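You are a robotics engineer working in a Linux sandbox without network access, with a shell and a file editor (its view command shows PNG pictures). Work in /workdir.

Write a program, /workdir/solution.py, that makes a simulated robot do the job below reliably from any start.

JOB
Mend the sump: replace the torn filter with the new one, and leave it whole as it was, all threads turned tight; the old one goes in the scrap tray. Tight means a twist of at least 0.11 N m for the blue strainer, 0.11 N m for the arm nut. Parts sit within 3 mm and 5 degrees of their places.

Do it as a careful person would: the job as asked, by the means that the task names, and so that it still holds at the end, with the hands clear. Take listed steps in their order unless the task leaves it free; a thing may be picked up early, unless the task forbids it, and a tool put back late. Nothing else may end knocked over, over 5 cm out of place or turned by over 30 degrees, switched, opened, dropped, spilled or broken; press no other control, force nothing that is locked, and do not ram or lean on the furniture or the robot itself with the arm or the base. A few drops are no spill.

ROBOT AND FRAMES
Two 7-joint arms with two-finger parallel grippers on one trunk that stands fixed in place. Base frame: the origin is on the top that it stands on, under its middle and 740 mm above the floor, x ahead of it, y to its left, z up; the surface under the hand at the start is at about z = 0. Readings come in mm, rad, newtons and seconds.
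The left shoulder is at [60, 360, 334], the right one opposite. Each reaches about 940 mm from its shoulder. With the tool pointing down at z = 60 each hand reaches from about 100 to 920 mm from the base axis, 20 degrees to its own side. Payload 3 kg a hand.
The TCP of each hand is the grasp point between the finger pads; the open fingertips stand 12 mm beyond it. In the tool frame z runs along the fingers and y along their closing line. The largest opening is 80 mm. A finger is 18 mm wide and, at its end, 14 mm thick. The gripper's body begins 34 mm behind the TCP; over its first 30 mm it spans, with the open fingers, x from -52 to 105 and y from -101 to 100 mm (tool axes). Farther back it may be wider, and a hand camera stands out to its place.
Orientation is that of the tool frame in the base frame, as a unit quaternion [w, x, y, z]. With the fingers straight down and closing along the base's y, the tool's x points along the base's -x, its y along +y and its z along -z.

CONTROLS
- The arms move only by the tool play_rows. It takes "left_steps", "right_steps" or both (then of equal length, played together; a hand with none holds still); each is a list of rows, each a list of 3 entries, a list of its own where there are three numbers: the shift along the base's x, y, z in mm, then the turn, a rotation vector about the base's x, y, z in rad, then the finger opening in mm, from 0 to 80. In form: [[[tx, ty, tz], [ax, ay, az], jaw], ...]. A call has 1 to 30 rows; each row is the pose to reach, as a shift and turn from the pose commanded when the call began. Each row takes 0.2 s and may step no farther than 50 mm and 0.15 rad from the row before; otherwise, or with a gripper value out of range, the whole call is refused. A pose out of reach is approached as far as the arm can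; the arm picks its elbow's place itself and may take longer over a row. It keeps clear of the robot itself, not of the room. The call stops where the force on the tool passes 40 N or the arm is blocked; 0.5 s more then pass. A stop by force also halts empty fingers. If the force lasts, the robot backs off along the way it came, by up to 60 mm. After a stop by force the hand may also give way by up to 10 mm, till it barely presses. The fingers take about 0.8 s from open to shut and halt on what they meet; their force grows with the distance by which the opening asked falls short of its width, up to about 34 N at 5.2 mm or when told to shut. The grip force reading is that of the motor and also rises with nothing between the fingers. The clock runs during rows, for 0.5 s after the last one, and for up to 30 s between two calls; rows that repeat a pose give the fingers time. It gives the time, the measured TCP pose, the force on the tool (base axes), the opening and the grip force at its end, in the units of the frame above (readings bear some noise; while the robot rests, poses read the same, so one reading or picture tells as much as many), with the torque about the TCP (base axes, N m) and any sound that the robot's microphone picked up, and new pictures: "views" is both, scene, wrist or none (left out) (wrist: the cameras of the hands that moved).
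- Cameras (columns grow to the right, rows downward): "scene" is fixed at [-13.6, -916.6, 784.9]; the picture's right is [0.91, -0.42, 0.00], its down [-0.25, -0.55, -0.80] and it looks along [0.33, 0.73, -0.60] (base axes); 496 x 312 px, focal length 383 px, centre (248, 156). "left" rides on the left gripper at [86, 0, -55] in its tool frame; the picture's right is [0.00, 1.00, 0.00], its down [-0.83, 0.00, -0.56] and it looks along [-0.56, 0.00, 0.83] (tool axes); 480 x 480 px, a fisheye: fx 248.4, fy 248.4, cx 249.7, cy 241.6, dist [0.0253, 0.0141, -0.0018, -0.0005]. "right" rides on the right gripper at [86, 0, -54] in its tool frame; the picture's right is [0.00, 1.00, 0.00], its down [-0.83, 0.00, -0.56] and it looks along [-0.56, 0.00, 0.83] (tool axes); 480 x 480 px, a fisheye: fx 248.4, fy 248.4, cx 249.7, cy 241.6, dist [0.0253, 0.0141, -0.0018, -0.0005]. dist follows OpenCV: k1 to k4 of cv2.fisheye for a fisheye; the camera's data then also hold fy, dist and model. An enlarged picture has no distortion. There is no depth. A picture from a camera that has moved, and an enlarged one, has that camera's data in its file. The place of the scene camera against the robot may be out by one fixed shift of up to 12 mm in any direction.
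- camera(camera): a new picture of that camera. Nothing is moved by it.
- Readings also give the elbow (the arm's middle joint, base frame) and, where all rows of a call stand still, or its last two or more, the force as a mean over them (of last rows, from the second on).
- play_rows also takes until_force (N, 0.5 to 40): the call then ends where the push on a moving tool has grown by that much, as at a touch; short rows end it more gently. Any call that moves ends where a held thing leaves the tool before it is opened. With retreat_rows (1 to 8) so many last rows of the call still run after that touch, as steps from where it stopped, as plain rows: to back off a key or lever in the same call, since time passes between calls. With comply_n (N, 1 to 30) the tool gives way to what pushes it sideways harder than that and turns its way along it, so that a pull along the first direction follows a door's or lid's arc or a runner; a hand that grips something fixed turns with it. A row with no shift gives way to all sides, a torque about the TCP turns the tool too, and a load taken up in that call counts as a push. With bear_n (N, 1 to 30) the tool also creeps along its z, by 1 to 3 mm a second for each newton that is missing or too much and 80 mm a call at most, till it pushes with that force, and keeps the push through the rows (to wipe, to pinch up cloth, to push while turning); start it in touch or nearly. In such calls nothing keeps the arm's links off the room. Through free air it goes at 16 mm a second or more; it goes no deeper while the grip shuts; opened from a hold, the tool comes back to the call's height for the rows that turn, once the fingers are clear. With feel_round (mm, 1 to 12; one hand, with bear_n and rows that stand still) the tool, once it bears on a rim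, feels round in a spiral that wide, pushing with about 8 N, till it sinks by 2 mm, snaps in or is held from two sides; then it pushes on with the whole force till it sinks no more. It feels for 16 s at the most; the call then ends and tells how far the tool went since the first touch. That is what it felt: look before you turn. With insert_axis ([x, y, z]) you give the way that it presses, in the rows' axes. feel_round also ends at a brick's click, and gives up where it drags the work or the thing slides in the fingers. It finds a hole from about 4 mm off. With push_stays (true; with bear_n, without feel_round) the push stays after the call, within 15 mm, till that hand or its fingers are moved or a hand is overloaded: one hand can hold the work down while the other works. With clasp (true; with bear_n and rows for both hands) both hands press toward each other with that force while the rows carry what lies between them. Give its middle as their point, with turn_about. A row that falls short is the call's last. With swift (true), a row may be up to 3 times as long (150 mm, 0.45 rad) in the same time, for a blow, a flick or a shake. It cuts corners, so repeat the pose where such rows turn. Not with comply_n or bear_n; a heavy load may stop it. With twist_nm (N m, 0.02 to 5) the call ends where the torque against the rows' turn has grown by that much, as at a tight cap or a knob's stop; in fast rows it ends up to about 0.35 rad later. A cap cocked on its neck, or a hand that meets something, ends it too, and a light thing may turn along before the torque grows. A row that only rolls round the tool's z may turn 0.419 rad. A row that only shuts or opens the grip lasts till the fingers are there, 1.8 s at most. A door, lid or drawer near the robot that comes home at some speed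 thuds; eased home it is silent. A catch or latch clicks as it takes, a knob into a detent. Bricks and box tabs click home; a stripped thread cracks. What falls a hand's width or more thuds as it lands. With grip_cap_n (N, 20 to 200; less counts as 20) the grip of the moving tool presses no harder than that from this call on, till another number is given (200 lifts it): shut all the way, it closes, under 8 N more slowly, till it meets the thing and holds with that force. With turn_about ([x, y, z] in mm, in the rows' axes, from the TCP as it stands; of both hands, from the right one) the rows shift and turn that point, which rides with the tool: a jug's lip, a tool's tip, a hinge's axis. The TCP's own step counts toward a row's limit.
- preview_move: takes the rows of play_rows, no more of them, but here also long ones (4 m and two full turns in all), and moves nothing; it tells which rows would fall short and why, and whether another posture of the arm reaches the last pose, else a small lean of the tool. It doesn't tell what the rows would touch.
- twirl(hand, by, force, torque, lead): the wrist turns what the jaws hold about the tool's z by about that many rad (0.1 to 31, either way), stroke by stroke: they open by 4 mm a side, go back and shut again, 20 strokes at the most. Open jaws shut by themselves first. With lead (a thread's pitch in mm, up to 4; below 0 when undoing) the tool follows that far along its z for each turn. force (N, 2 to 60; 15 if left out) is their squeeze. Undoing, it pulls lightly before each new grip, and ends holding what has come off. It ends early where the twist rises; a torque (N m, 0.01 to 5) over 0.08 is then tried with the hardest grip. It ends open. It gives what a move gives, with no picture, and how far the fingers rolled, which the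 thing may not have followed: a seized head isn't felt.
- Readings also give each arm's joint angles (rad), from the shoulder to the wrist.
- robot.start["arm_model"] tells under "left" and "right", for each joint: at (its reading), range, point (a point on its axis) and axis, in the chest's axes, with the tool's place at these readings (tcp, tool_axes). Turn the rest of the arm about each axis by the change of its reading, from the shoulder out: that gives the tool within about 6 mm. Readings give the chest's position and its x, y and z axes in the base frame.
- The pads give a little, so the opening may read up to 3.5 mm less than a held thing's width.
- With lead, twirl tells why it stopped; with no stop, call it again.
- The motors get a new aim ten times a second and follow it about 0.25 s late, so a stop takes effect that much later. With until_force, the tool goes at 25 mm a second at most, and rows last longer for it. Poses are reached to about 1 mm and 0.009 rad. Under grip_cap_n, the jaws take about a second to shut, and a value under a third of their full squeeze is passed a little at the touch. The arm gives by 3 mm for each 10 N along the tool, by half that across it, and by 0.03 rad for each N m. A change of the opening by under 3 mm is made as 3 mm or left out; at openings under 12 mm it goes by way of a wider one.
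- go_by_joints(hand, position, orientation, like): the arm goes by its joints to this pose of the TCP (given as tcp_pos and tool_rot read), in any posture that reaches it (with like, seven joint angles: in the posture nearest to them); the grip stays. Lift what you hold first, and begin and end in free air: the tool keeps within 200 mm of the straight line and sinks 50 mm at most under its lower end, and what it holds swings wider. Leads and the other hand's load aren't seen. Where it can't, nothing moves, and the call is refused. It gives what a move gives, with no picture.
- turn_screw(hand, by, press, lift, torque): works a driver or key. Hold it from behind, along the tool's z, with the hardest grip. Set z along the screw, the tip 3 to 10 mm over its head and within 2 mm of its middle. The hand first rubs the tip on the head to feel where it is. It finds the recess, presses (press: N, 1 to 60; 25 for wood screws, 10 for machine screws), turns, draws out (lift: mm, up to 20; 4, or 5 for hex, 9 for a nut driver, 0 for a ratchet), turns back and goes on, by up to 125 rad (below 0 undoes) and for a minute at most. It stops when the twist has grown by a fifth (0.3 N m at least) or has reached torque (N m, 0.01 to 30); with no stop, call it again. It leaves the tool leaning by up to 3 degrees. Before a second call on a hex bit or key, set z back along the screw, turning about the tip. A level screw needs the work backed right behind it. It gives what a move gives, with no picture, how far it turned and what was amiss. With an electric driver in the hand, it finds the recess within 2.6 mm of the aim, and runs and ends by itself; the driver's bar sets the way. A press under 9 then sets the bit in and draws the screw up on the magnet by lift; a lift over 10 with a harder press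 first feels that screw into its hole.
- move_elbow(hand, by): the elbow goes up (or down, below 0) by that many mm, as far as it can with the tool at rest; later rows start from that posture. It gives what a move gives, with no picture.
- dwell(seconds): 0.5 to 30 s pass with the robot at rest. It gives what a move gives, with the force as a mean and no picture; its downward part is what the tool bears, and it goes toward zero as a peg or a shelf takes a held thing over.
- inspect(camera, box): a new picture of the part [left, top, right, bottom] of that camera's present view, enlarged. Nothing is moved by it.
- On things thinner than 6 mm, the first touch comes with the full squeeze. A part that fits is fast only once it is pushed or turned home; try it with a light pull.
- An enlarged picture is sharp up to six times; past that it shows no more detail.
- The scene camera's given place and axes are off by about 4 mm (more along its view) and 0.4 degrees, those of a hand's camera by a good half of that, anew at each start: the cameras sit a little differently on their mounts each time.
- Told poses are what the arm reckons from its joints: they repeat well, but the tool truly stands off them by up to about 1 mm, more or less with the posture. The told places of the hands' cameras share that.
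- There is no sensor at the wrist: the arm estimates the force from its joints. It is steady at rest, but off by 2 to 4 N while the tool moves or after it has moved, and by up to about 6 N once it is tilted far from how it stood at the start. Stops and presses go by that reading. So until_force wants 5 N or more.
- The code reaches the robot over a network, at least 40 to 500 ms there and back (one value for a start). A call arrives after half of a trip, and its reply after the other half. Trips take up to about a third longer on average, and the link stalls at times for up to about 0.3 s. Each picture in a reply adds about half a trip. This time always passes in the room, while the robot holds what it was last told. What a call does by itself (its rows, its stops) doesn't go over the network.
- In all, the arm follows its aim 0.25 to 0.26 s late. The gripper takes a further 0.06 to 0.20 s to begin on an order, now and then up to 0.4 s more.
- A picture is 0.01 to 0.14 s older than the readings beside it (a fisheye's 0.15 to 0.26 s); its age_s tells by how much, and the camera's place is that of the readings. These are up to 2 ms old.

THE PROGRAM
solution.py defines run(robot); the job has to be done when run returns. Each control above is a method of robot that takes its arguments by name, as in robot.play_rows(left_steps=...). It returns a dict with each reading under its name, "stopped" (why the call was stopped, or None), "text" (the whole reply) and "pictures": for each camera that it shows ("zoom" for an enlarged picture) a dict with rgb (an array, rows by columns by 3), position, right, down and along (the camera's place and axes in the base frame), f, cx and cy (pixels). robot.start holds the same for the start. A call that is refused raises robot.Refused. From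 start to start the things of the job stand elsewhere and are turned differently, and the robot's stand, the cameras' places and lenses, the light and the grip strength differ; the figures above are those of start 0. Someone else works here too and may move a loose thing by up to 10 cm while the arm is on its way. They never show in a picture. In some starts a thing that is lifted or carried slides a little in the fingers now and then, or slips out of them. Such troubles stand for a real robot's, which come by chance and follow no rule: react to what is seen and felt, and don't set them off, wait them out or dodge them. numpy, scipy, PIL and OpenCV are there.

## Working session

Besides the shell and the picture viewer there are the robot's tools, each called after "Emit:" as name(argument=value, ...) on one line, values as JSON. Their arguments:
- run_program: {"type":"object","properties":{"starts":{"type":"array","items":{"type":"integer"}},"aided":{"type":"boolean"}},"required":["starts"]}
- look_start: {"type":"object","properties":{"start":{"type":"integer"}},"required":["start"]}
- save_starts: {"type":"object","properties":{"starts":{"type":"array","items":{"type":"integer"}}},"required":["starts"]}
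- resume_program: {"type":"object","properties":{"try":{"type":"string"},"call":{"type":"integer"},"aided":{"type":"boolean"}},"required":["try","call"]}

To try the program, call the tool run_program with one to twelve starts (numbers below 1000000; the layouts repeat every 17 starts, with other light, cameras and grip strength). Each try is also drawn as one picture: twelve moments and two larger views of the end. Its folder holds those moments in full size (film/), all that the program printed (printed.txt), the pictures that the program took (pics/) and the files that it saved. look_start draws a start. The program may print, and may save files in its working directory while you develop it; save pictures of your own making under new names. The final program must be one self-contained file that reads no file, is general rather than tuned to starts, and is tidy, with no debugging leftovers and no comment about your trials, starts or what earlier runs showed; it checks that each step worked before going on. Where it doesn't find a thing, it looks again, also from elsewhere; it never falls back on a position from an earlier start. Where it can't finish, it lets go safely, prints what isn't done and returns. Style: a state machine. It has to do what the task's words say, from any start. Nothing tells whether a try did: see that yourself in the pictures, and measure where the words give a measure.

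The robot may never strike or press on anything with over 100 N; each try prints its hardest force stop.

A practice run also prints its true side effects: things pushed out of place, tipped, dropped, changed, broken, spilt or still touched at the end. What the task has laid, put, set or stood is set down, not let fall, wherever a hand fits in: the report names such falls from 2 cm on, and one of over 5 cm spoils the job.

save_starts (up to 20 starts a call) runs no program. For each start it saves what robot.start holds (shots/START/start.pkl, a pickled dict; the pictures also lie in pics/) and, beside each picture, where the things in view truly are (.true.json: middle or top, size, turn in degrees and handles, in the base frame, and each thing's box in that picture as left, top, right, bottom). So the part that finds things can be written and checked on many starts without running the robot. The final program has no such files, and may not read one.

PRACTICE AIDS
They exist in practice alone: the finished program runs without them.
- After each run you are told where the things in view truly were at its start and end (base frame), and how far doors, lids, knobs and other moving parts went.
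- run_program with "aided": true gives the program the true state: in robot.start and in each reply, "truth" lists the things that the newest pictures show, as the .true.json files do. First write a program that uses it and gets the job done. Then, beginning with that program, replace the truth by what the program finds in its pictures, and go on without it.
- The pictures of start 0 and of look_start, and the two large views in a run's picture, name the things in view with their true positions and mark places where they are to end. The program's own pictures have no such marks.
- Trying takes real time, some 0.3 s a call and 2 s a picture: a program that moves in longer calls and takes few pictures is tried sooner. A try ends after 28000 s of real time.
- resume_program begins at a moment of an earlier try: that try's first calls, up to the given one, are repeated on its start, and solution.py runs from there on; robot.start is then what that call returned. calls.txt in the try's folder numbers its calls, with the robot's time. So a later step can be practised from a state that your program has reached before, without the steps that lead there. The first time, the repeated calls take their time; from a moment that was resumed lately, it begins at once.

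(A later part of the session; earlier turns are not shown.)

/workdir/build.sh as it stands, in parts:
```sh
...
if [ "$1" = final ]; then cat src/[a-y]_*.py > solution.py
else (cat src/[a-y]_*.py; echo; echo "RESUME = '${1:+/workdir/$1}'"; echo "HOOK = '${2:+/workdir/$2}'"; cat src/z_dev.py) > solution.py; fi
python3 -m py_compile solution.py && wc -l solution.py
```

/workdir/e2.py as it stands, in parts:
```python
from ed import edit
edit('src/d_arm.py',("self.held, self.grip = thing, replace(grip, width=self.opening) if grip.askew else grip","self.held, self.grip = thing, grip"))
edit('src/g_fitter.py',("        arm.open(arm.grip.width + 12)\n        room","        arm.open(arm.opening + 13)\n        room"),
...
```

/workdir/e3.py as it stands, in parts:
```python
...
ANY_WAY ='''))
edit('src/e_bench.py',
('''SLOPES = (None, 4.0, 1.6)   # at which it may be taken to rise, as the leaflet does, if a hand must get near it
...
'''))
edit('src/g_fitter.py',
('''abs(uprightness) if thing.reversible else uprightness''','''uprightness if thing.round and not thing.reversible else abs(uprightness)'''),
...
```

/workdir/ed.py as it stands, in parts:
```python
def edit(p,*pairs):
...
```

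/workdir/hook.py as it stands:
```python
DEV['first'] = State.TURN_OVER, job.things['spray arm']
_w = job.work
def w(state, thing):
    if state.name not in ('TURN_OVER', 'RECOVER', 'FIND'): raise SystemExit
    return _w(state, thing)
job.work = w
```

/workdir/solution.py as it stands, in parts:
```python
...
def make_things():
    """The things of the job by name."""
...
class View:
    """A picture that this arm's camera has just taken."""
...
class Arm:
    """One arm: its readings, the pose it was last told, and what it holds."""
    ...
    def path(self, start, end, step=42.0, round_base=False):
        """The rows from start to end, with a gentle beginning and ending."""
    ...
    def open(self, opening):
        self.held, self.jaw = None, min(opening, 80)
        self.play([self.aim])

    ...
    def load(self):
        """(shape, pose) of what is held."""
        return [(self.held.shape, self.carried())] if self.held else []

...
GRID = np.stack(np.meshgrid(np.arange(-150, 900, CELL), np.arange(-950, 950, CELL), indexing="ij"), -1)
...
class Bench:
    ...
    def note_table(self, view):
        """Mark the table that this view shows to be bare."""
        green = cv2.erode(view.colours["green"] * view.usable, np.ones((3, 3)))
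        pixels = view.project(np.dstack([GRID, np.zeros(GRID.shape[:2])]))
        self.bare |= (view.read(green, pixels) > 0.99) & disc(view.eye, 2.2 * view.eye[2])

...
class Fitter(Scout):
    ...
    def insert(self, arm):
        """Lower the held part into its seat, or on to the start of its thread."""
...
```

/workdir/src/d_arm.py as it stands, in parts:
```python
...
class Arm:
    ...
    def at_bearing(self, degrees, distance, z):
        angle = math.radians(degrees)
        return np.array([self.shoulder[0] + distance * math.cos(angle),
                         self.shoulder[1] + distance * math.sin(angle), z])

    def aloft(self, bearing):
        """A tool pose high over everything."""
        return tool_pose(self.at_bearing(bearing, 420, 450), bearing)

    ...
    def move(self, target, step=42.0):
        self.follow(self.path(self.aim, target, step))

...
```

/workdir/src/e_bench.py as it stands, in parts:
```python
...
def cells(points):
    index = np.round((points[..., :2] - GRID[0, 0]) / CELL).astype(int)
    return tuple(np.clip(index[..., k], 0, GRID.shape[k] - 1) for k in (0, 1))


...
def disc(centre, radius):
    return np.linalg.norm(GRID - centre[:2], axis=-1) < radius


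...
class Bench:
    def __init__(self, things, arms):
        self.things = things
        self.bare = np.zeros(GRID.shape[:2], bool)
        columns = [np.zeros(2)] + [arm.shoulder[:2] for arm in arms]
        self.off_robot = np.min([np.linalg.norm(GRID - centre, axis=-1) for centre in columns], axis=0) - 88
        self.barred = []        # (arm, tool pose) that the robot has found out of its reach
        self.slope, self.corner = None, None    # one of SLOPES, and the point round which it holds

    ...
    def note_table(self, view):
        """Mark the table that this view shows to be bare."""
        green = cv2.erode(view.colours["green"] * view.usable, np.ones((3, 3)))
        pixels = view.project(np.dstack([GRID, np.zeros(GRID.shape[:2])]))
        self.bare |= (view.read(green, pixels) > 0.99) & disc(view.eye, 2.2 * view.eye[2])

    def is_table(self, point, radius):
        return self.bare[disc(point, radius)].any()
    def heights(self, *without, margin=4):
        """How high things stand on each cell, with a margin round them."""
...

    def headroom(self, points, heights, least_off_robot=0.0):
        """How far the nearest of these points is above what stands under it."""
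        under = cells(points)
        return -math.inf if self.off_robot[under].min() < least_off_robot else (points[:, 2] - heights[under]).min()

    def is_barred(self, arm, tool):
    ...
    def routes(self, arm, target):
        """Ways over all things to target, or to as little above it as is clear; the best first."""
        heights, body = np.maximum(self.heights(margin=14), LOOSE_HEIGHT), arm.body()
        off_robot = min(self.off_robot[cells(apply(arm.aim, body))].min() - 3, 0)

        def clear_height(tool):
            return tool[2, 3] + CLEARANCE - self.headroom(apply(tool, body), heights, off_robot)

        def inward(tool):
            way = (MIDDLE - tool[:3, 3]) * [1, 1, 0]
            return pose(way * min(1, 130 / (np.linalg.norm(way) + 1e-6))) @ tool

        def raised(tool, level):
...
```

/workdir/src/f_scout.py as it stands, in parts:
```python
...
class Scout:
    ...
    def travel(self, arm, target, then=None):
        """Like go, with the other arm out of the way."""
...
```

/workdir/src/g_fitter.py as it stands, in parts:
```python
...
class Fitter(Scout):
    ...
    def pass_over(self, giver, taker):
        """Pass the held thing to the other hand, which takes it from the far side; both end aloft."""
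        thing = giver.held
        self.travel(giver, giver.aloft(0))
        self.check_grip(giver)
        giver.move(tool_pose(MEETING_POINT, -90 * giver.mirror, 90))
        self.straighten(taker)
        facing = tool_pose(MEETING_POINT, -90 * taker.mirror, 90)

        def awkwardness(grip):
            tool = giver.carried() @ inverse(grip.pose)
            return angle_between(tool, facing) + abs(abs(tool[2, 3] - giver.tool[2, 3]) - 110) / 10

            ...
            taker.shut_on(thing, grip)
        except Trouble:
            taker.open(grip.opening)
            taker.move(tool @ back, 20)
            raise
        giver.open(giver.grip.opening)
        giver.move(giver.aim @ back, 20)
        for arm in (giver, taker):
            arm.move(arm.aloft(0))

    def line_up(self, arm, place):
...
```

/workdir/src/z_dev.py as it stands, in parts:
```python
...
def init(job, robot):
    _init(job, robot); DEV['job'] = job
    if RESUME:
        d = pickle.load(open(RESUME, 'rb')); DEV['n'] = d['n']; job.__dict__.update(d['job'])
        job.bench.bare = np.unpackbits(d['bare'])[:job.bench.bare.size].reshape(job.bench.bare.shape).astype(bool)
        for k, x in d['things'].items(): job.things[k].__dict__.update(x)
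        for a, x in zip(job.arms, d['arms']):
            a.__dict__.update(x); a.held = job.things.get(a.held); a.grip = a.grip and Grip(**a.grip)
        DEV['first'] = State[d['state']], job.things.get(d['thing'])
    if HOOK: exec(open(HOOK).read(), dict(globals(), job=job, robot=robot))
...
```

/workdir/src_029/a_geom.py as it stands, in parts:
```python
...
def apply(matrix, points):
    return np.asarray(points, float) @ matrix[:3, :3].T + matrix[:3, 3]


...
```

View /workdir/runs/032_start0/film.png

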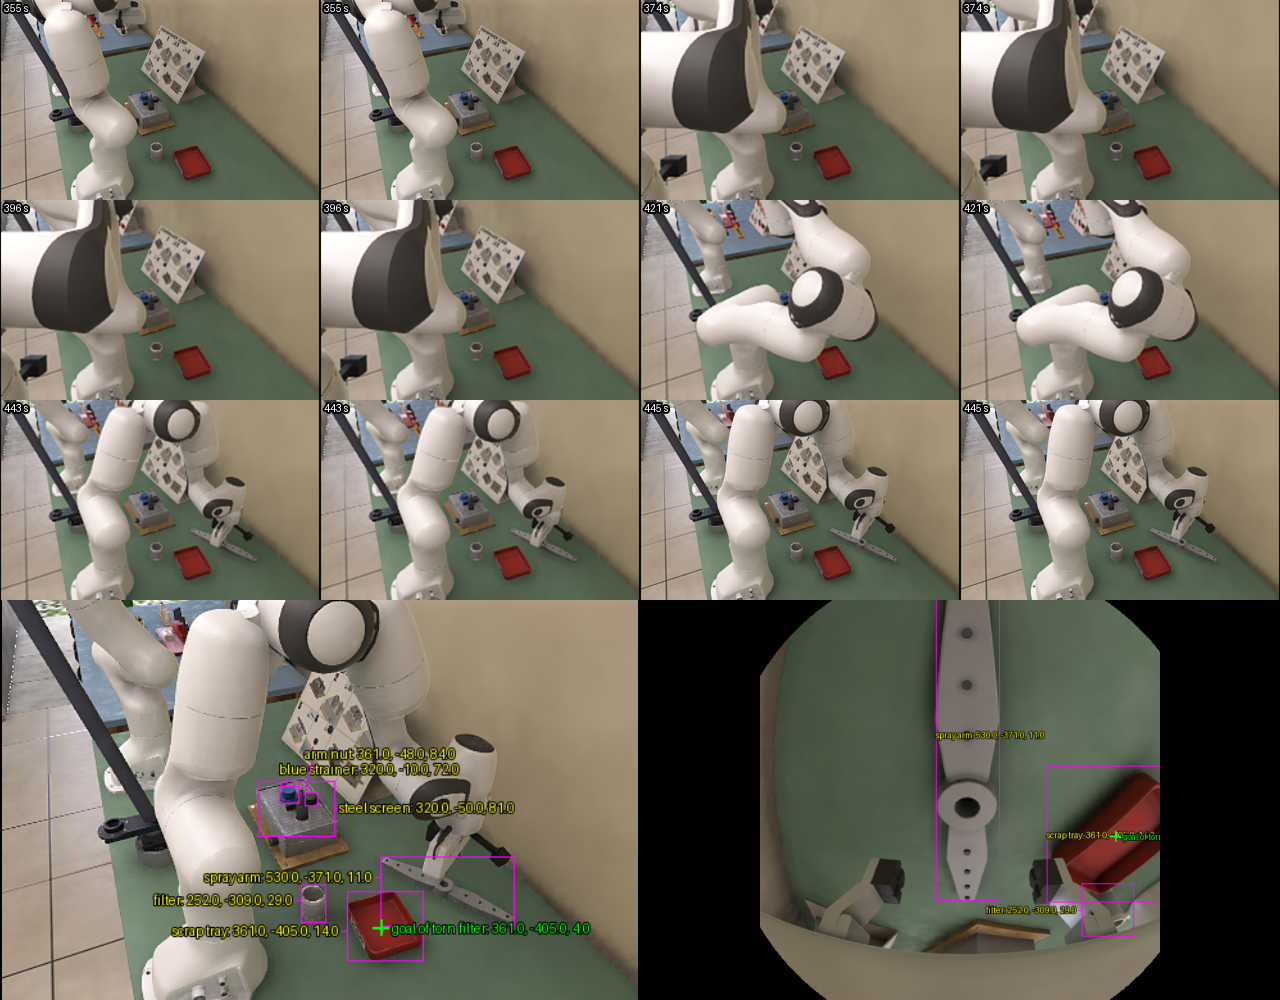

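```bash
cd /workdir && cat > /tmp/w.py <<'EOF'
import sys,glob,pickle,numpy as np
sys.path.insert(0,'/workdir')
import solution as S
class R:
    class Refused(Exception): pass
for n in sorted(glob.glob('shots/*/start.pkl'),key=lambda p:int(p.split('/')[1]))[:20]:
    r=R(); r.start=pickle.load(open(n,'rb'))
    arms=[S.Arm(r,'right',-115),S.Arm(r,'left',30)]
    b=S.Bench(S.make_things(),arms)
    for a in arms: b.note_table(S.View(r.start['pictures'][a.side],a))
    c=b.bare.sum(1); xs=S.GRID[:,0,0]
    print(n.split('/')[1], xs[c>0].max(), xs[c>20].max(), xs[c>80].max(), np.round(r.start['left_tcp_pos']),np.round(r.start['right_tcp_pos']))
for d in sorted(glob.glob('runs/02[79]_*'))[:24]:
    f=sorted(glob.glob(d+'/state*.pkl'))
    if not f: continue
    s=pickle.load(open(f[-1],'rb')); bare=np.unpackbits(s['bare'])[:b.bare.size].reshape(b.bare.shape)
    c=bare.sum(1); print(d,xs[c>0].max(), xs[c>20].max(), xs[c>80].max(), [xs[bare[:,j]>0].max(initial=0) for j in (60,140,220,300,540,620)])
EOF
python3 /tmp/w.py
```

```text
0 702.5 702.5 702.5 [552. -14. 424.] [ 441. -455.  410.]
1 750.0 750.0 750.0 [485.   2. 416.] [ 433. -405.  439.]
2 747.5 747.5 747.5 [485.  13. 365.] [ 350. -435.  438.]
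3 750.0 750.0 750.0 [558. -50. 349.] [ 359. -429.  432.]
4 700.0 700.0 700.0 [485. -11. 390.] [ 532. -390.  397.]
5 705.0 705.0 705.0 [485. -26. 353.] [ 498. -458.  441.]
6 705.0 702.5 702.5 [519. -11. 399.] [ 411. -455.  378.]
7 757.5 757.5 757.5 [546. -81. 388.] [ 344. -445.  340.]
8 702.5 702.5 700.0 [482.  59. 429.] [ 373. -373.  402.]
9 702.5 702.5 702.5 [483.  45. 381.] [ 410. -356.  420.]
10 752.5 752.5 750.0 [482. -62. 372.] [ 376. -354.  430.]
11 705.0 705.0 702.5 [576.  17. 356.] [ 482. -376.  414.]
12 700.0 700.0 697.5 [485.   4. 356.] [ 520. -456.  424.]
13 755.0 755.0 752.5 [581. -12. 336.] [ 448. -488.  421.]
14 700.0 700.0 700.0 [485.  -0. 375.] [ 363. -550.  436.]
15 755.0 755.0 752.5 [521.  12. 384.] [ 509. -469.  345.]
16 702.5 702.5 700.0 [484.  38. 393.] [ 453. -375.  365.]
23 705.0 702.5 702.5 [526.  60. 403.] [ 482. -481.  403.]
40 707.5 707.5 705.0 [591.  37. 376.] [ 444. -473.  383.]
41 750.0 750.0 750.0 [478. -81. 418.] [ 363. -472.  438.]
runs/027_start32 752.5 752.5 752.5 [np.float64(0.0), np.float64(752.5), np.float64(752.5), np.float64(752.5), np.float64(605.0), np.float64(0.0)]
runs/027_start33 705.0 705.0 702.5 [np.float64(0.0), np.float64(702.5), np.float64(705.0), np.float64(702.5), np.float64(520.0), np.float64(620.0)]
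runs/027_start37 752.5 750.0 747.5 [np.float64(740.0), np.float64(742.5), np.float64(750.0), np.float64(747.5), np.float64(747.5), np.float64(0.0)]
runs/027_start40 707.5 707.5 705.0 [np.float64(0.0), np.float64(707.5), np.float64(707.5), np.float64(705.0), np.float64(427.5), np.float64(0.0)]
runs/027_start41 752.5 752.5 750.0 [np.float64(747.5), np.float64(750.0), np.float64(750.0), np.float64(750.0), np.float64(452.5), np.float64(0.0)]
runs/027_start42 705.0 705.0 705.0 [np.float64(0.0), np.float64(697.5), np.float64(705.0), np.float64(705.0), np.float64(440.0), np.float64(0.0)]
runs/027_start44 757.5 755.0 755.0 [np.float64(0.0), np.float64(747.5), np.float64(752.5), np.float64(755.0), np.float64(515.0), np.float64(0.0)]
runs/027_start45 705.0 705.0 702.5 [np.float64(0.0), np.float64(700.0), np.float64(705.0), np.float64(702.5), np.float64(402.5), np.float64(0.0)]
runs/027_start46 702.5 702.5 702.5 [np.float64(0.0), np.float64(700.0), np.float64(702.5), np.float64(702.5), np.float64(432.5), np.float64(0.0)]
runs/027_start47 752.5 750.0 750.0 [np.float64(742.5), np.float64(745.0), np.float64(750.0), np.float64(747.5), np.float64(667.5), np.float64(0.0)]
runs/027_start48 705.0 702.5 702.5 [np.float64(700.0), np.float64(702.5), np.float64(702.5), np.float64(702.5), np.float64(682.5), np.float64(0.0)]
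runs/027_start49 755.0 752.5 750.0 [np.float64(0.0), np.float64(747.5), np.float64(750.0), np.float64(752.5), np.float64(607.5), np.float64(0.0)]
runs/029_start46 702.5 702.5 702.5 [np.float64(0.0), np.float64(700.0), np.float64(702.5), np.float64(702.5), np.float64(435.0), np.float64(0.0)]
runs/029_start47 750.0 750.0 750.0 [np.float64(742.5), np.float64(745.0), np.float64(750.0), np.float64(747.5), np.float64(737.5), np.float64(0.0)]
runs/029_start50 705.0 705.0 705.0 [np.float64(0.0), np.float64(700.0), np.float64(705.0), np.float64(705.0), np.float64(510.0), np.float64(632.5)]
runs/029_start51 705.0 705.0 705.0 [np.float64(0.0), np.float64(702.5), np.float64(705.0), np.float64(702.5), np.float64(695.0), np.float64(697.5)]
runs/029_start52 752.5 750.0 750.0 [np.float64(0.0), np.float64(747.5), np.float64(747.5), np.float64(750.0), np.float64(547.5), np.float64(0.0)]
runs/029_start53 752.5 750.0 750.0 [np.float64(0.0), np.float64(750.0), np.float64(750.0), np.float64(747.5), np.float64(485.0), np.float64(0.0)]
runs/029_start54 752.5 752.5 750.0 [np.float64(745.0), np.float64(747.5), np.float64(750.0), np.float64(750.0), np.float64(675.0), np.float64(0.0)]
runs/029_start55 705.0 702.5 702.5 [np.float64(0.0), np.float64(702.5), np.float64(700.0), np.float64(700.0), np.float64(497.5), np.float64(0.0)]
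runs/029_start56 705.0 705.0 702.5 [np.float64(0.0), np.float64(700.0), np.float64(702.5), np.float64(702.5), np.float64(477.5), np.float64(627.5)]
runs/029_start57 710.0 707.5 707.5 [np.float64(0.0), np.float64(702.5), np.float64(705.0), np.float64(707.5), np.float64(427.5), np.float64(0.0)]
runs/029_start58 750.0 750.0 747.5 [np.float64(745.0), np.float64(747.5), np.float64(747.5), np.float64(750.0), np.float64(467.5), np.float64(0.0)]
runs/029_start59 705.0 702.5 702.5 [np.float64(0.0), np.float64(695.0), np.float64(700.0), np.float64(702.5), np.float64(440.0), np.float64(0.0)]
```

```bash
cd /workdir && cat > e1.py <<'EOF'
from ed import edit
edit('src/e_bench.py',
("""        self.barred = []        #""", """        self.wall = 0.0         # the x at which the table ends
        self.barred = []        #"""),
("""disc(view.eye, 2.2 * view.eye[2])
""", """disc(view.eye, 2.2 * view.eye[2])
        self.wall = GRID[self.bare.sum(1) > 20, 0, 0].max(initial=0.0)
"""),
("""    def headroom(self, points, heights, least_off_robot=0.0):
        \"\"\"How far the nearest of these points is above what stands under it.\"\"\"
        under = cells(points)
        return -math.inf if self.off_robot[under].min() < least_off_robot else (points[:, 2] - heights[under]).min()
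""", """    def leeway(self, points):
        \"\"\"How much nearer these points may come to the robot's columns and to the wall.\"\"\"
        return min(self.off_robot[cells(points)].min(), self.wall - 5 - points[:, 0].max())

    def headroom(self, points, heights, least_leeway=0.0):
        \"\"\"How far the nearest of these points is above what stands under it.\"\"\"
        return (points[:, 2] - heights[cells(points)]).min() if self.leeway(points) >= least_leeway else -math.inf
"""),
("""        off_robot = min(self.off_robot[cells(apply(arm.aim, body))].min() - 3, 0)
""", """        least_leeway = min(self.leeway(apply(arm.aim, body)) - 3, 0)
"""),
("heights, off_robot)", "heights, least_leeway)"))
edit('src/g_fitter.py',
("""        thing = giver.held
        self.travel(giver, giver.aloft(0))
""", """        thing = giver.held
        self.travel(giver, giver.aloft(0, 350))
"""),
("""            arm.move(arm.aloft(0))
""", """            arm.move(arm.aloft(0, 350))
"""))
edit('src/d_arm.py',
("""    def aloft(self, bearing):""", """    def aloft(self, bearing, distance=420):"""),
("self.at_bearing(bearing, 420, 450)", "self.at_bearing(bearing, distance, 450)"))
edit('src/z_dev.py',
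("""        for k, x in d['things'].items()""", """        job.bench.wall = GRID[job.bench.bare.sum(1) > 20, 0, 0].max(initial=0.0)
        for k, x in d['things'].items()"""))
EOF
python3 e1.py; (echo "SALT=1; MOST=4; CHANCE=0.4; ONLY=()"; cat drops2.py) > hook.py; ./build.sh "" hook.py && python3 -u smoke.py | tail -3
```

```text
2056 solution.py
smoke ok
```

Emit:
run_program(starts=[0,1,2,3,4,5,6,7,8,9,10,11], aided=true)

```text
start 0: the program ran to its end; ended at 1251 s after 662 calls; force stops 0; side effects: dw torn was dropped, not set down; picture: runs/033_start0/film.png
truly, at the start (base frame, mm): filter middle [252.0, -309.0, 29.0], turned 118.0 degrees; steel screen middle [320.0, -50.0, 81.0], turned -90.0 degrees; spray arm middle [320.0, -95.0, 123.0], turned -90.0 degrees; blue strainer middle [320.0, -10.0, 72.0], turned -90.0 degrees; arm nut middle [320.0, -95.0, 146.0], turned -90.0 degrees; scrap tray top [361.0, -405.0, 4.0], turned -95.0 degrees; sump leaflet middle [564.0, 181.0, 133.0], turned -84.0 degrees; scrap tray middle [361.0, -405.0, 14.0], turned -95.0 degrees
truly, at the end (base frame, mm): steel screen middle [321.0, -51.0, 81.0], turned -90.0 degrees; spray arm middle [321.0, -95.0, 123.0], turned 90.0 degrees; blue strainer middle [320.0, -10.0, 72.0], turned 9.0 degrees; arm nut middle [320.0, -95.0, 146.0], turned 29.0 degrees; torn filter middle [347.0, -400.0, 28.0], turned -103.0 degrees; scrap tray top [360.0, -405.0, 4.0], turned -94.0 degrees
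@138 TAKE_OFF arm nut: Trouble: the arm nut slipped in the right hand.
@156 TAKE_OFF spray arm: Trouble: the spray arm slipped in the right hand.
@364 SCRAP torn filter: Trouble: the torn filter slipped in the right hand.
@413 SCRAP torn filter: Trouble: the torn filter slipped in the right hand.
@662 CHECK : The sump is mended.

start 1: the program ran to its end; ended at 1226 s after 645 calls; force stops 0; side effects: none; picture: runs/033_start1/film.png
truly, at the start (base frame, mm): filter middle [148.0, -210.0, 29.0], turned 145.0 degrees; steel screen middle [370.0, -100.0, 81.0], turned -90.0 degrees; spray arm middle [370.0, -145.0, 123.0], turned -90.0 degrees; blue strainer middle [370.0, -60.0, 72.0], turned -90.0 degrees; arm nut middle [370.0, -145.0, 146.0], turned -90.0 degrees; scrap tray top [469.0, -356.0, 4.0], turned -59.0 degrees; sump leaflet middle [603.0, 118.0, 133.0], turned -87.0 degrees; scrap tray middle [469.0, -356.0, 14.0], turned -59.0 degrees
truly, at the end (base frame, mm): steel screen middle [370.0, -100.0, 81.0], turned -90.0 degrees; spray arm middle [370.0, -144.0, 123.0], turned 90.0 degrees; blue strainer middle [370.0, -60.0, 72.0], turned -96.0 degrees; arm nut middle [370.0, -145.0, 146.0], turned 62.0 degrees; torn filter middle [469.0, -356.0, 33.0], turned -139.0 degrees; scrap tray top [469.0, -356.0, 4.0], turned -59.0 degrees
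@134 TAKE_OFF arm nut: Trouble: the arm nut slipped in the left hand.
@153 TAKE_OFF spray arm: Trouble: the spray arm slipped in the right hand.
@237 TAKE_OFF steel screen: Trouble: the steel screen slipped in the right hand.
@362 PUT_IN filter: Trouble: the filter slipped in the left hand.
@645 CHECK : The sump is mended.

start 2: the program ran to its end; ended at 1695 s after 895 calls; force stops 0; side effects: none; picture: runs/033_start2/film.png
truly, at the start (base frame, mm): filter middle [133.0, -210.0, 29.0], turned -41.0 degrees; steel screen middle [370.0, -100.0, 81.0], turned -90.0 degrees; spray arm middle [370.0, -145.0, 123.0], turned -90.0 degrees; blue strainer middle [370.0, -60.0, 72.0], turned -90.0 degrees; arm nut middle [370.0, -145.0, 146.0], turned -90.0 degrees; scrap tray top [262.0, -428.0, 4.0], turned 10.0 degrees; sump leaflet middle [590.0, 130.0, 133.0], turned -78.0 degrees; scrap tray middle [262.0, -428.0, 14.0], turned 10.0 degrees
truly, at the end (base frame, mm): steel screen middle [370.0, -100.0, 81.0], turned -90.0 degrees; spray arm middle [371.0, -145.0, 123.0], turned 90.0 degrees; blue strainer middle [370.0, -60.0, 72.0], turned 36.0 degrees; arm nut middle [370.0, -145.0, 146.0], turned 99.0 degrees; torn filter middle [264.0, -430.0, 33.0], turned 153.0 degrees; scrap tray top [262.0, -428.0, 4.0], turned 10.0 degrees
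@134 TAKE_OFF arm nut: Trouble: the arm nut slipped in the left hand.
@197 TAKE_OFF blue strainer: Trouble: the blue strainer slipped in the left hand.
@366 PUT_IN blue strainer: Trouble: the blue strainer slipped in the left hand.
@461 PUT_IN spray arm: Trouble: the spray arm slipped in the right hand.
@544 TURN_OVER spray arm: Trouble: the spray arm isn't where it was.
@635 PUT_IN spray arm: Trouble: the spray arm slipped in the right hand.
@773 SET_RIGHT arm nut: Trouble: the arm nut has slid in the fingers.
@895 CHECK : The sump is mended.

start 3: the program ran to its end; ended at 1423 s after 779 calls; force stops 0; side effects: none; picture: runs/033_start3/film.png
truly, at the start (base frame, mm): filter middle [245.0, -350.0, 29.0], turned 87.0 degrees; steel screen middle [370.0, -150.0, 81.0], turned -90.0 degrees; spray arm middle [370.0, -195.0, 123.0], turned -90.0 degrees; blue strainer middle [370.0, -110.0, 72.0], turned -90.0 degrees; arm nut middle [370.0, -195.0, 146.0], turned -90.0 degrees; scrap tray top [523.0, -362.0, 4.0], turned -125.0 degrees; sump leaflet middle [586.0, 138.0, 133.0], turned -90.0 degrees
truly, at the end (base frame, mm): 
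@191 TAKE_OFF blue strainer: Trouble: the blue strainer slipped in the left hand.
@257 SCRAP torn filter: Trouble: the torn filter slipped in the right hand.
@280 SET_RIGHT torn filter: Trouble: the torn filter has slid in the fingers.
@334 PUT_IN filter: Trouble: the filter slipped in the right hand.
@360 SET_RIGHT filter: Trouble: the filter doesn't stay where it was seen.
@380 SET_RIGHT filter: Trouble: the filter doesn't stay where it was seen.
@405 SET_RIGHT filter: Trouble: the filter has slid in the fingers.
@489 PUT_IN steel screen: Trouble: the steel screen slipped in the right hand.
@779 CHECK : The sump is mended.

start 4: the program ran to its end; ended at 1444 s after 823 calls; force stops 0; side effects: none; picture: runs/033_start4/film.png
truly, at the start (base frame, mm): filter middle [279.0, -256.0, 29.0], turned -67.0 degrees; steel screen middle [320.0, -50.0, 81.0], turned -90.0 degrees; spray arm middle [320.0, -95.0, 123.0], turned -90.0 degrees; blue strainer middle [320.0, -10.0, 72.0], turned -90.0 degrees; arm nut middle [320.0, -95.0, 146.0], turned -90.0 degrees; scrap tray top [506.0, -351.0, 4.0], turned -92.0 degrees; sump leaflet middle [582.0, 182.0, 133.0], turned -87.0 degrees; scrap tray middle [506.0, -351.0, 14.0], turned -92.0 degrees
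truly, at the end (base frame, mm): steel screen middle [320.0, -51.0, 81.0], turned -90.0 degrees; spray arm middle [321.0, -94.0, 123.0], turned -90.0 degrees; blue strainer middle [320.0, -10.0, 72.0], turned -99.0 degrees; arm nut middle [320.0, -95.0, 146.0], turned 23.0 degrees; torn filter middle [506.0, -352.0, 33.0], turned 179.0 degrees; scrap tray top [506.0, -351.0, 4.0], turned -92.0 degrees
@194 TAKE_OFF blue strainer: Trouble: the blue strainer slipped in the left hand.
@209 TAKE_OFF steel screen: Trouble: the steel screen slipped in the right hand.
@228 TAKE_OFF steel screen: Trouble: the steel screen slipped in the right hand.
@248 SCRAP torn filter: Trouble: the torn filter slipped in the left hand.
@468 PUT_IN blue strainer: Trouble: the blue strainer slipped in the right hand.
@710 PUT_IN arm nut: Trouble: the arm nut didn't take its thread.
@823 CHECK : The sump is mended.

start 5: the program ran to its end; ended at 1438 s after 793 calls; force stops 0; side effects: none; picture: runs/033_start5/film.png
truly, at the start (base frame, mm): filter middle [416.0, -254.0, 29.0], turned 156.0 degrees; steel screen middle [320.0, -50.0, 81.0], turned -90.0 degrees; spray arm middle [320.0, -95.0, 123.0], turned -90.0 degrees; blue strainer middle [320.0, -10.0, 72.0], turned -90.0 degrees; arm nut middle [320.0, -95.0, 146.0], turned -90.0 degrees; scrap tray top [298.0, -420.0, 4.0], turned -121.0 degrees; sump leaflet middle [585.0, 210.0, 133.0], turned -88.0 degrees
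truly, at the end (base frame, mm): steel screen middle [321.0, -51.0, 81.0], turned -90.0 degrees; spray arm middle [321.0, -95.0, 123.0], turned -90.0 degrees; blue strainer middle [320.0, -10.0, 72.0], turned -7.0 degrees; arm nut middle [320.0, -95.0, 146.0], turned 23.0 degrees; torn filter middle [296.0, -422.0, 33.0], turned -111.0 degrees; scrap tray top [297.0, -422.0, 4.0], turned -120.0 degrees
@265 SCRAP torn filter: Trouble: the torn filter slipped in the right hand.
@288 SET_RIGHT torn filter: Trouble: the torn filter slipped in the left hand.
@311 SET_RIGHT torn filter: Trouble: the torn filter has slid in the fingers.
@369 PUT_IN filter: Trouble: the filter slipped in the left hand.
@424 PUT_IN filter: Trouble: the filter slipped in the left hand.
@567 PUT_IN steel screen: Trouble: the steel screen slipped in the right hand.
@793 CHECK : The sump is mended.

start 6: the program ran to its end; ended at 1607 s after 863 calls; force stops 1, the hardest at 40 N; side effects: none; picture: runs/033_start6/film.png
truly, at the start (base frame, mm): filter middle [254.0, -283.0, 29.0], turned -134.0 degrees; steel screen middle [320.0, -50.0, 81.0], turned -90.0 degrees; spray arm middle [320.0, -95.0, 123.0], turned -90.0 degrees; blue strainer middle [320.0, -10.0, 72.0], turned -90.0 degrees; arm nut middle [320.0, -95.0, 146.0], turned -90.0 degrees; scrap tray top [407.0, -386.0, 4.0], turned -61.0 degrees; scrap tray middle [407.0, -386.0, 14.0], turned -61.0 degrees; sump leaflet middle [526.0, 269.0, 133.0], turned -91.0 degrees
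truly, at the end (base frame, mm): steel screen middle [320.0, -50.0, 81.0], turned -90.0 degrees; spray arm middle [320.0, -94.0, 123.0], turned -90.0 degrees; blue strainer middle [320.0, -10.0, 72.0], turned 139.0 degrees; arm nut middle [320.0, -95.0, 146.0], turned 4.0 degrees; torn filter middle [410.0, -385.0, 33.0], turned -127.0 degrees; scrap tray top [408.0, -386.0, 4.0], turned -61.0 degrees
@348 PUT_IN blue strainer: Trouble: the blue strainer slipped in the left hand.
@462 PUT_IN blue strainer: Trouble: the blue strainer slipped in the right hand.
@471 SET_RIGHT blue strainer: Trouble: no hand can get at the blue strainer or its place.
@480 SET_RIGHT blue strainer: Trouble: no hand can get at the blue strainer or its place.
@541 PUT_IN blue strainer: Trouble: the blue strainer slipped in the left hand.
@635 PUT_IN spray arm: Trouble: the spray arm slipped in the right hand.
@683 TURN_OVER spray arm: Trouble: the spray arm isn't where it was.
@863 CHECK : The sump is mended.

start 7: the program ran to its end; ended at 1357 s after 730 calls; force stops 0; side effects: none; picture: runs/033_start7/film.png
truly, at the start (base frame, mm): filter middle [235.0, -485.0, 29.0], turned 67.0 degrees; steel screen middle [370.0, -200.0, 81.0], turned -90.0 degrees; spray arm middle [370.0, -245.0, 123.0], turned -90.0 degrees; blue strainer middle [370.0, -160.0, 72.0], turned -90.0 degrees; arm nut middle [370.0, -245.0, 146.0], turned -90.0 degrees; scrap tray top [479.0, -492.0, 4.0], turned -106.0 degrees; scrap tray middle [479.0, -492.0, 14.0], turned -106.0 degrees; sump leaflet middle [577.0, 149.0, 133.0], turned -72.0 degrees
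truly, at the end (base frame, mm): steel screen middle [370.0, -200.0, 81.0], turned -90.0 degrees; spray arm middle [371.0, -245.0, 123.0], turned -90.0 degrees; blue strainer middle [370.0, -160.0, 72.0], turned -80.0 degrees; arm nut middle [370.0, -245.0, 146.0], turned 8.0 degrees; torn filter middle [488.0, -502.0, 33.0], turned -94.0 degrees; scrap tray top [485.0, -503.0, 4.0], turned -107.0 degrees
@205 TAKE_OFF steel screen: Trouble: the steel screen slipped in the right hand.
@310 PUT_IN filter: Trouble: the filter slipped in the right hand.
@418 PUT_IN steel screen: Trouble: the steel screen slipped in the right hand.
@730 CHECK : The sump is mended.

start 8: the program ran to its end; ended at 640 s after 380 calls; force stops 0; side effects: dw torn was dropped, not set down; picture: runs/033_start8/film.png
truly, at the start (base frame, mm): filter middle [266.0, -239.0, 29.0], turned 58.0 degrees; steel screen middle [320.0, -50.0, 81.0], turned -90.0 degrees; spray arm middle [320.0, -95.0, 123.0], turned -90.0 degrees; blue strainer middle [320.0, -10.0, 72.0], turned -90.0 degrees; arm nut middle [320.0, -95.0, 146.0], turned -90.0 degrees; scrap tray top [404.0, -423.0, 4.0], turned -67.0 degrees; sump leaflet middle [536.0, 243.0, 133.0], turned -92.0 degrees; scrap tray middle [404.0, -423.0, 14.0], turned -67.0 degrees
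truly, at the end (base frame, mm): filter middle [266.0, -239.0, 29.0], turned 58.0 degrees; steel screen middle [530.0, -610.0, 11.0], turned 180.0 degrees; spray arm middle [450.0, -290.0, 11.0], turned 150.0 degrees; blue strainer middle [349.0, 170.0, 25.0], turned -154.0 degrees; arm nut middle [489.0, -210.0, 11.0], turned -82.0 degrees; torn filter middle [185.0, -385.0, 23.0], turned 133.0 degrees; scrap tray top [403.0, -423.0, 4.0], turned -67.0 degrees
@155 TAKE_OFF spray arm: Trouble: the spray arm slipped in the right hand.
@286 SCRAP torn filter: Trouble: the torn filter slipped in the right hand.
@292 SET_RIGHT torn filter: Trouble: the right arm stopped on its way: stopped in row 9 (right hand): the arm was blocked (arm near the ro
@298 SET_RIGHT torn filter: Trouble: there is no clear way for the right hand.
@308 SET_RIGHT torn filter: Trouble: there is no clear way for the left hand.
@312 SET_RIGHT torn filter: Trouble: there is no clear way for the left hand.
@312 SET_RIGHT torn filter: Trouble: no hand can get at the torn filter or its place.
@323 SET_RIGHT torn filter: Trouble: there is no clear way for the right hand.
@335 SET_RIGHT torn filter: Trouble: no hand can get at the torn filter or its place.
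@377 RECOVER : Giving up: can't set the torn filter upright on the table.
@380 RECOVER : Not in place: torn filter, filter, steel screen, blue strainer, spray arm, arm nut

start 9: the program ran to its end; ended at 1414 s after 775 calls; force stops 0; side effects: none; picture: runs/033_start9/film.png
truly, at the start (base frame, mm): filter middle [307.0, -406.0, 29.0], turned 92.0 degrees; steel screen middle [320.0, -50.0, 81.0], turned -90.0 degrees; spray arm middle [320.0, -95.0, 123.0], turned -90.0 degrees; blue strainer middle [320.0, -10.0, 72.0], turned -90.0 degrees; arm nut middle [320.0, -95.0, 146.0], turned -90.0 degrees; scrap tray top [478.0, -289.0, 4.0], turned -94.0 degrees; sump leaflet middle [550.0, 148.0, 133.0], turned -84.0 degrees; scrap tray middle [478.0, -289.0, 14.0], turned -94.0 degrees
truly, at the end (base frame, mm): steel screen middle [321.0, -49.0, 81.0], turned -90.0 degrees; spray arm middle [320.0, -94.0, 123.0], turned -90.0 degrees; blue strainer middle [320.0, -10.0, 72.0], turned -28.0 degrees; arm nut middle [320.0, -95.0, 146.0], turned 5.0 degrees; torn filter middle [479.0, -289.0, 33.0], turned -80.0 degrees; scrap tray top [479.0, -289.0, 4.0], turned -94.0 degrees
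@213 TAKE_OFF steel screen: Trouble: the steel screen slipped in the right hand.
@410 PUT_IN blue strainer: Trouble: no hand can get at the blue strainer or its place.
@496 PUT_IN blue strainer: Trouble: the blue strainer slipped in the right hand.
@568 PUT_IN blue strainer: Trouble: the blue strainer slipped in the left hand.
@588 PUT_IN blue strainer: Trouble: the blue strainer slipped in the left hand.
@775 CHECK : The sump is mended.

start 10: the program ran to its end; ended at 1252 s after 672 calls; force stops 0; side effects: none; picture: runs/033_start10/film.png
truly, at the start (base frame, mm): filter middle [418.0, -462.0, 29.0], turned 138.0 degrees; steel screen middle [370.0, -100.0, 81.0], turned -90.0 degrees; spray arm middle [370.0, -145.0, 123.0], turned -90.0 degrees; blue strainer middle [370.0, -60.0, 72.0], turned -90.0 degrees; arm nut middle [370.0, -145.0, 146.0], turned -90.0 degrees; scrap tray top [346.0, -325.0, 4.0], turned 63.0 degrees; sump leaflet middle [609.0, 208.0, 133.0], turned -92.0 degrees; scrap tray middle [346.0, -325.0, 14.0], turned 63.0 degrees
truly, at the end (base frame, mm): steel screen middle [370.0, -100.0, 81.0], turned -90.0 degrees; spray arm middle [370.0, -144.0, 123.0], turned -90.0 degrees; blue strainer middle [370.0, -60.0, 72.0], turned -7.0 degrees; arm nut middle [370.0, -145.0, 146.0], turned -57.0 degrees; torn filter middle [348.0, -324.0, 33.0], turned -117.0 degrees; scrap tray top [346.0, -325.0, 4.0], turned 63.0 degrees
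@134 TAKE_OFF arm nut: Trouble: the arm nut slipped in the left hand.
@297 PUT_IN filter: Trouble: the filter slipped in the left hand.
@395 PUT_IN steel screen: Trouble: the steel screen slipped in the right hand.
@443 PUT_IN steel screen: Trouble: the steel screen slipped in the right hand.
@672 CHECK : The sump is mended.

start 11: the program ran to its end; ended at 1409 s after 785 calls; force stops 0; side effects: none; picture: runs/033_start11/film.png
truly, at the start (base frame, mm): filter middle [80.0, -187.0, 29.0], turned -116.0 degrees; steel screen middle [320.0, -50.0, 81.0], turned -90.0 degrees; spray arm middle [320.0, -95.0, 123.0], turned -90.0 degrees; blue strainer middle [320.0, -10.0, 72.0], turned -90.0 degrees; arm nut middle [320.0, -95.0, 146.0], turned -90.0 degrees; scrap tray top [391.0, -289.0, 4.0], turned 62.0 degrees; sump leaflet middle [513.0, 285.0, 133.0], turned -86.0 degrees; scrap tray middle [391.0, -289.0, 14.0], turned 62.0 degrees
truly, at the end (base frame, mm): steel screen middle [320.0, -50.0, 81.0], turned -90.0 degrees; spray arm middle [321.0, -94.0, 123.0], turned -90.0 degrees; blue strainer middle [320.0, -10.0, 72.0], turned -120.0 degrees; arm nut middle [320.0, -95.0, 146.0], turned 6.0 degrees; torn filter middle [394.0, -289.0, 33.0], turned -107.0 degrees; scrap tray top [391.0, -289.0, 4.0], turned 62.0 degrees
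@199 TAKE_OFF blue strainer: Trouble: the blue strainer slipped in the left hand.
@286 PUT_IN filter: Trouble: the filter slipped in the left hand.
@359 PUT_IN filter: Trouble: the filter slipped in the left hand.
@499 SET_RIGHT blue strainer: Trouble: the blue strainer has slid in the fingers.
@553 PUT_IN blue strainer: Trouble: the blue strainer slipped in the left hand.
@785 CHECK : The sump is mended.
```

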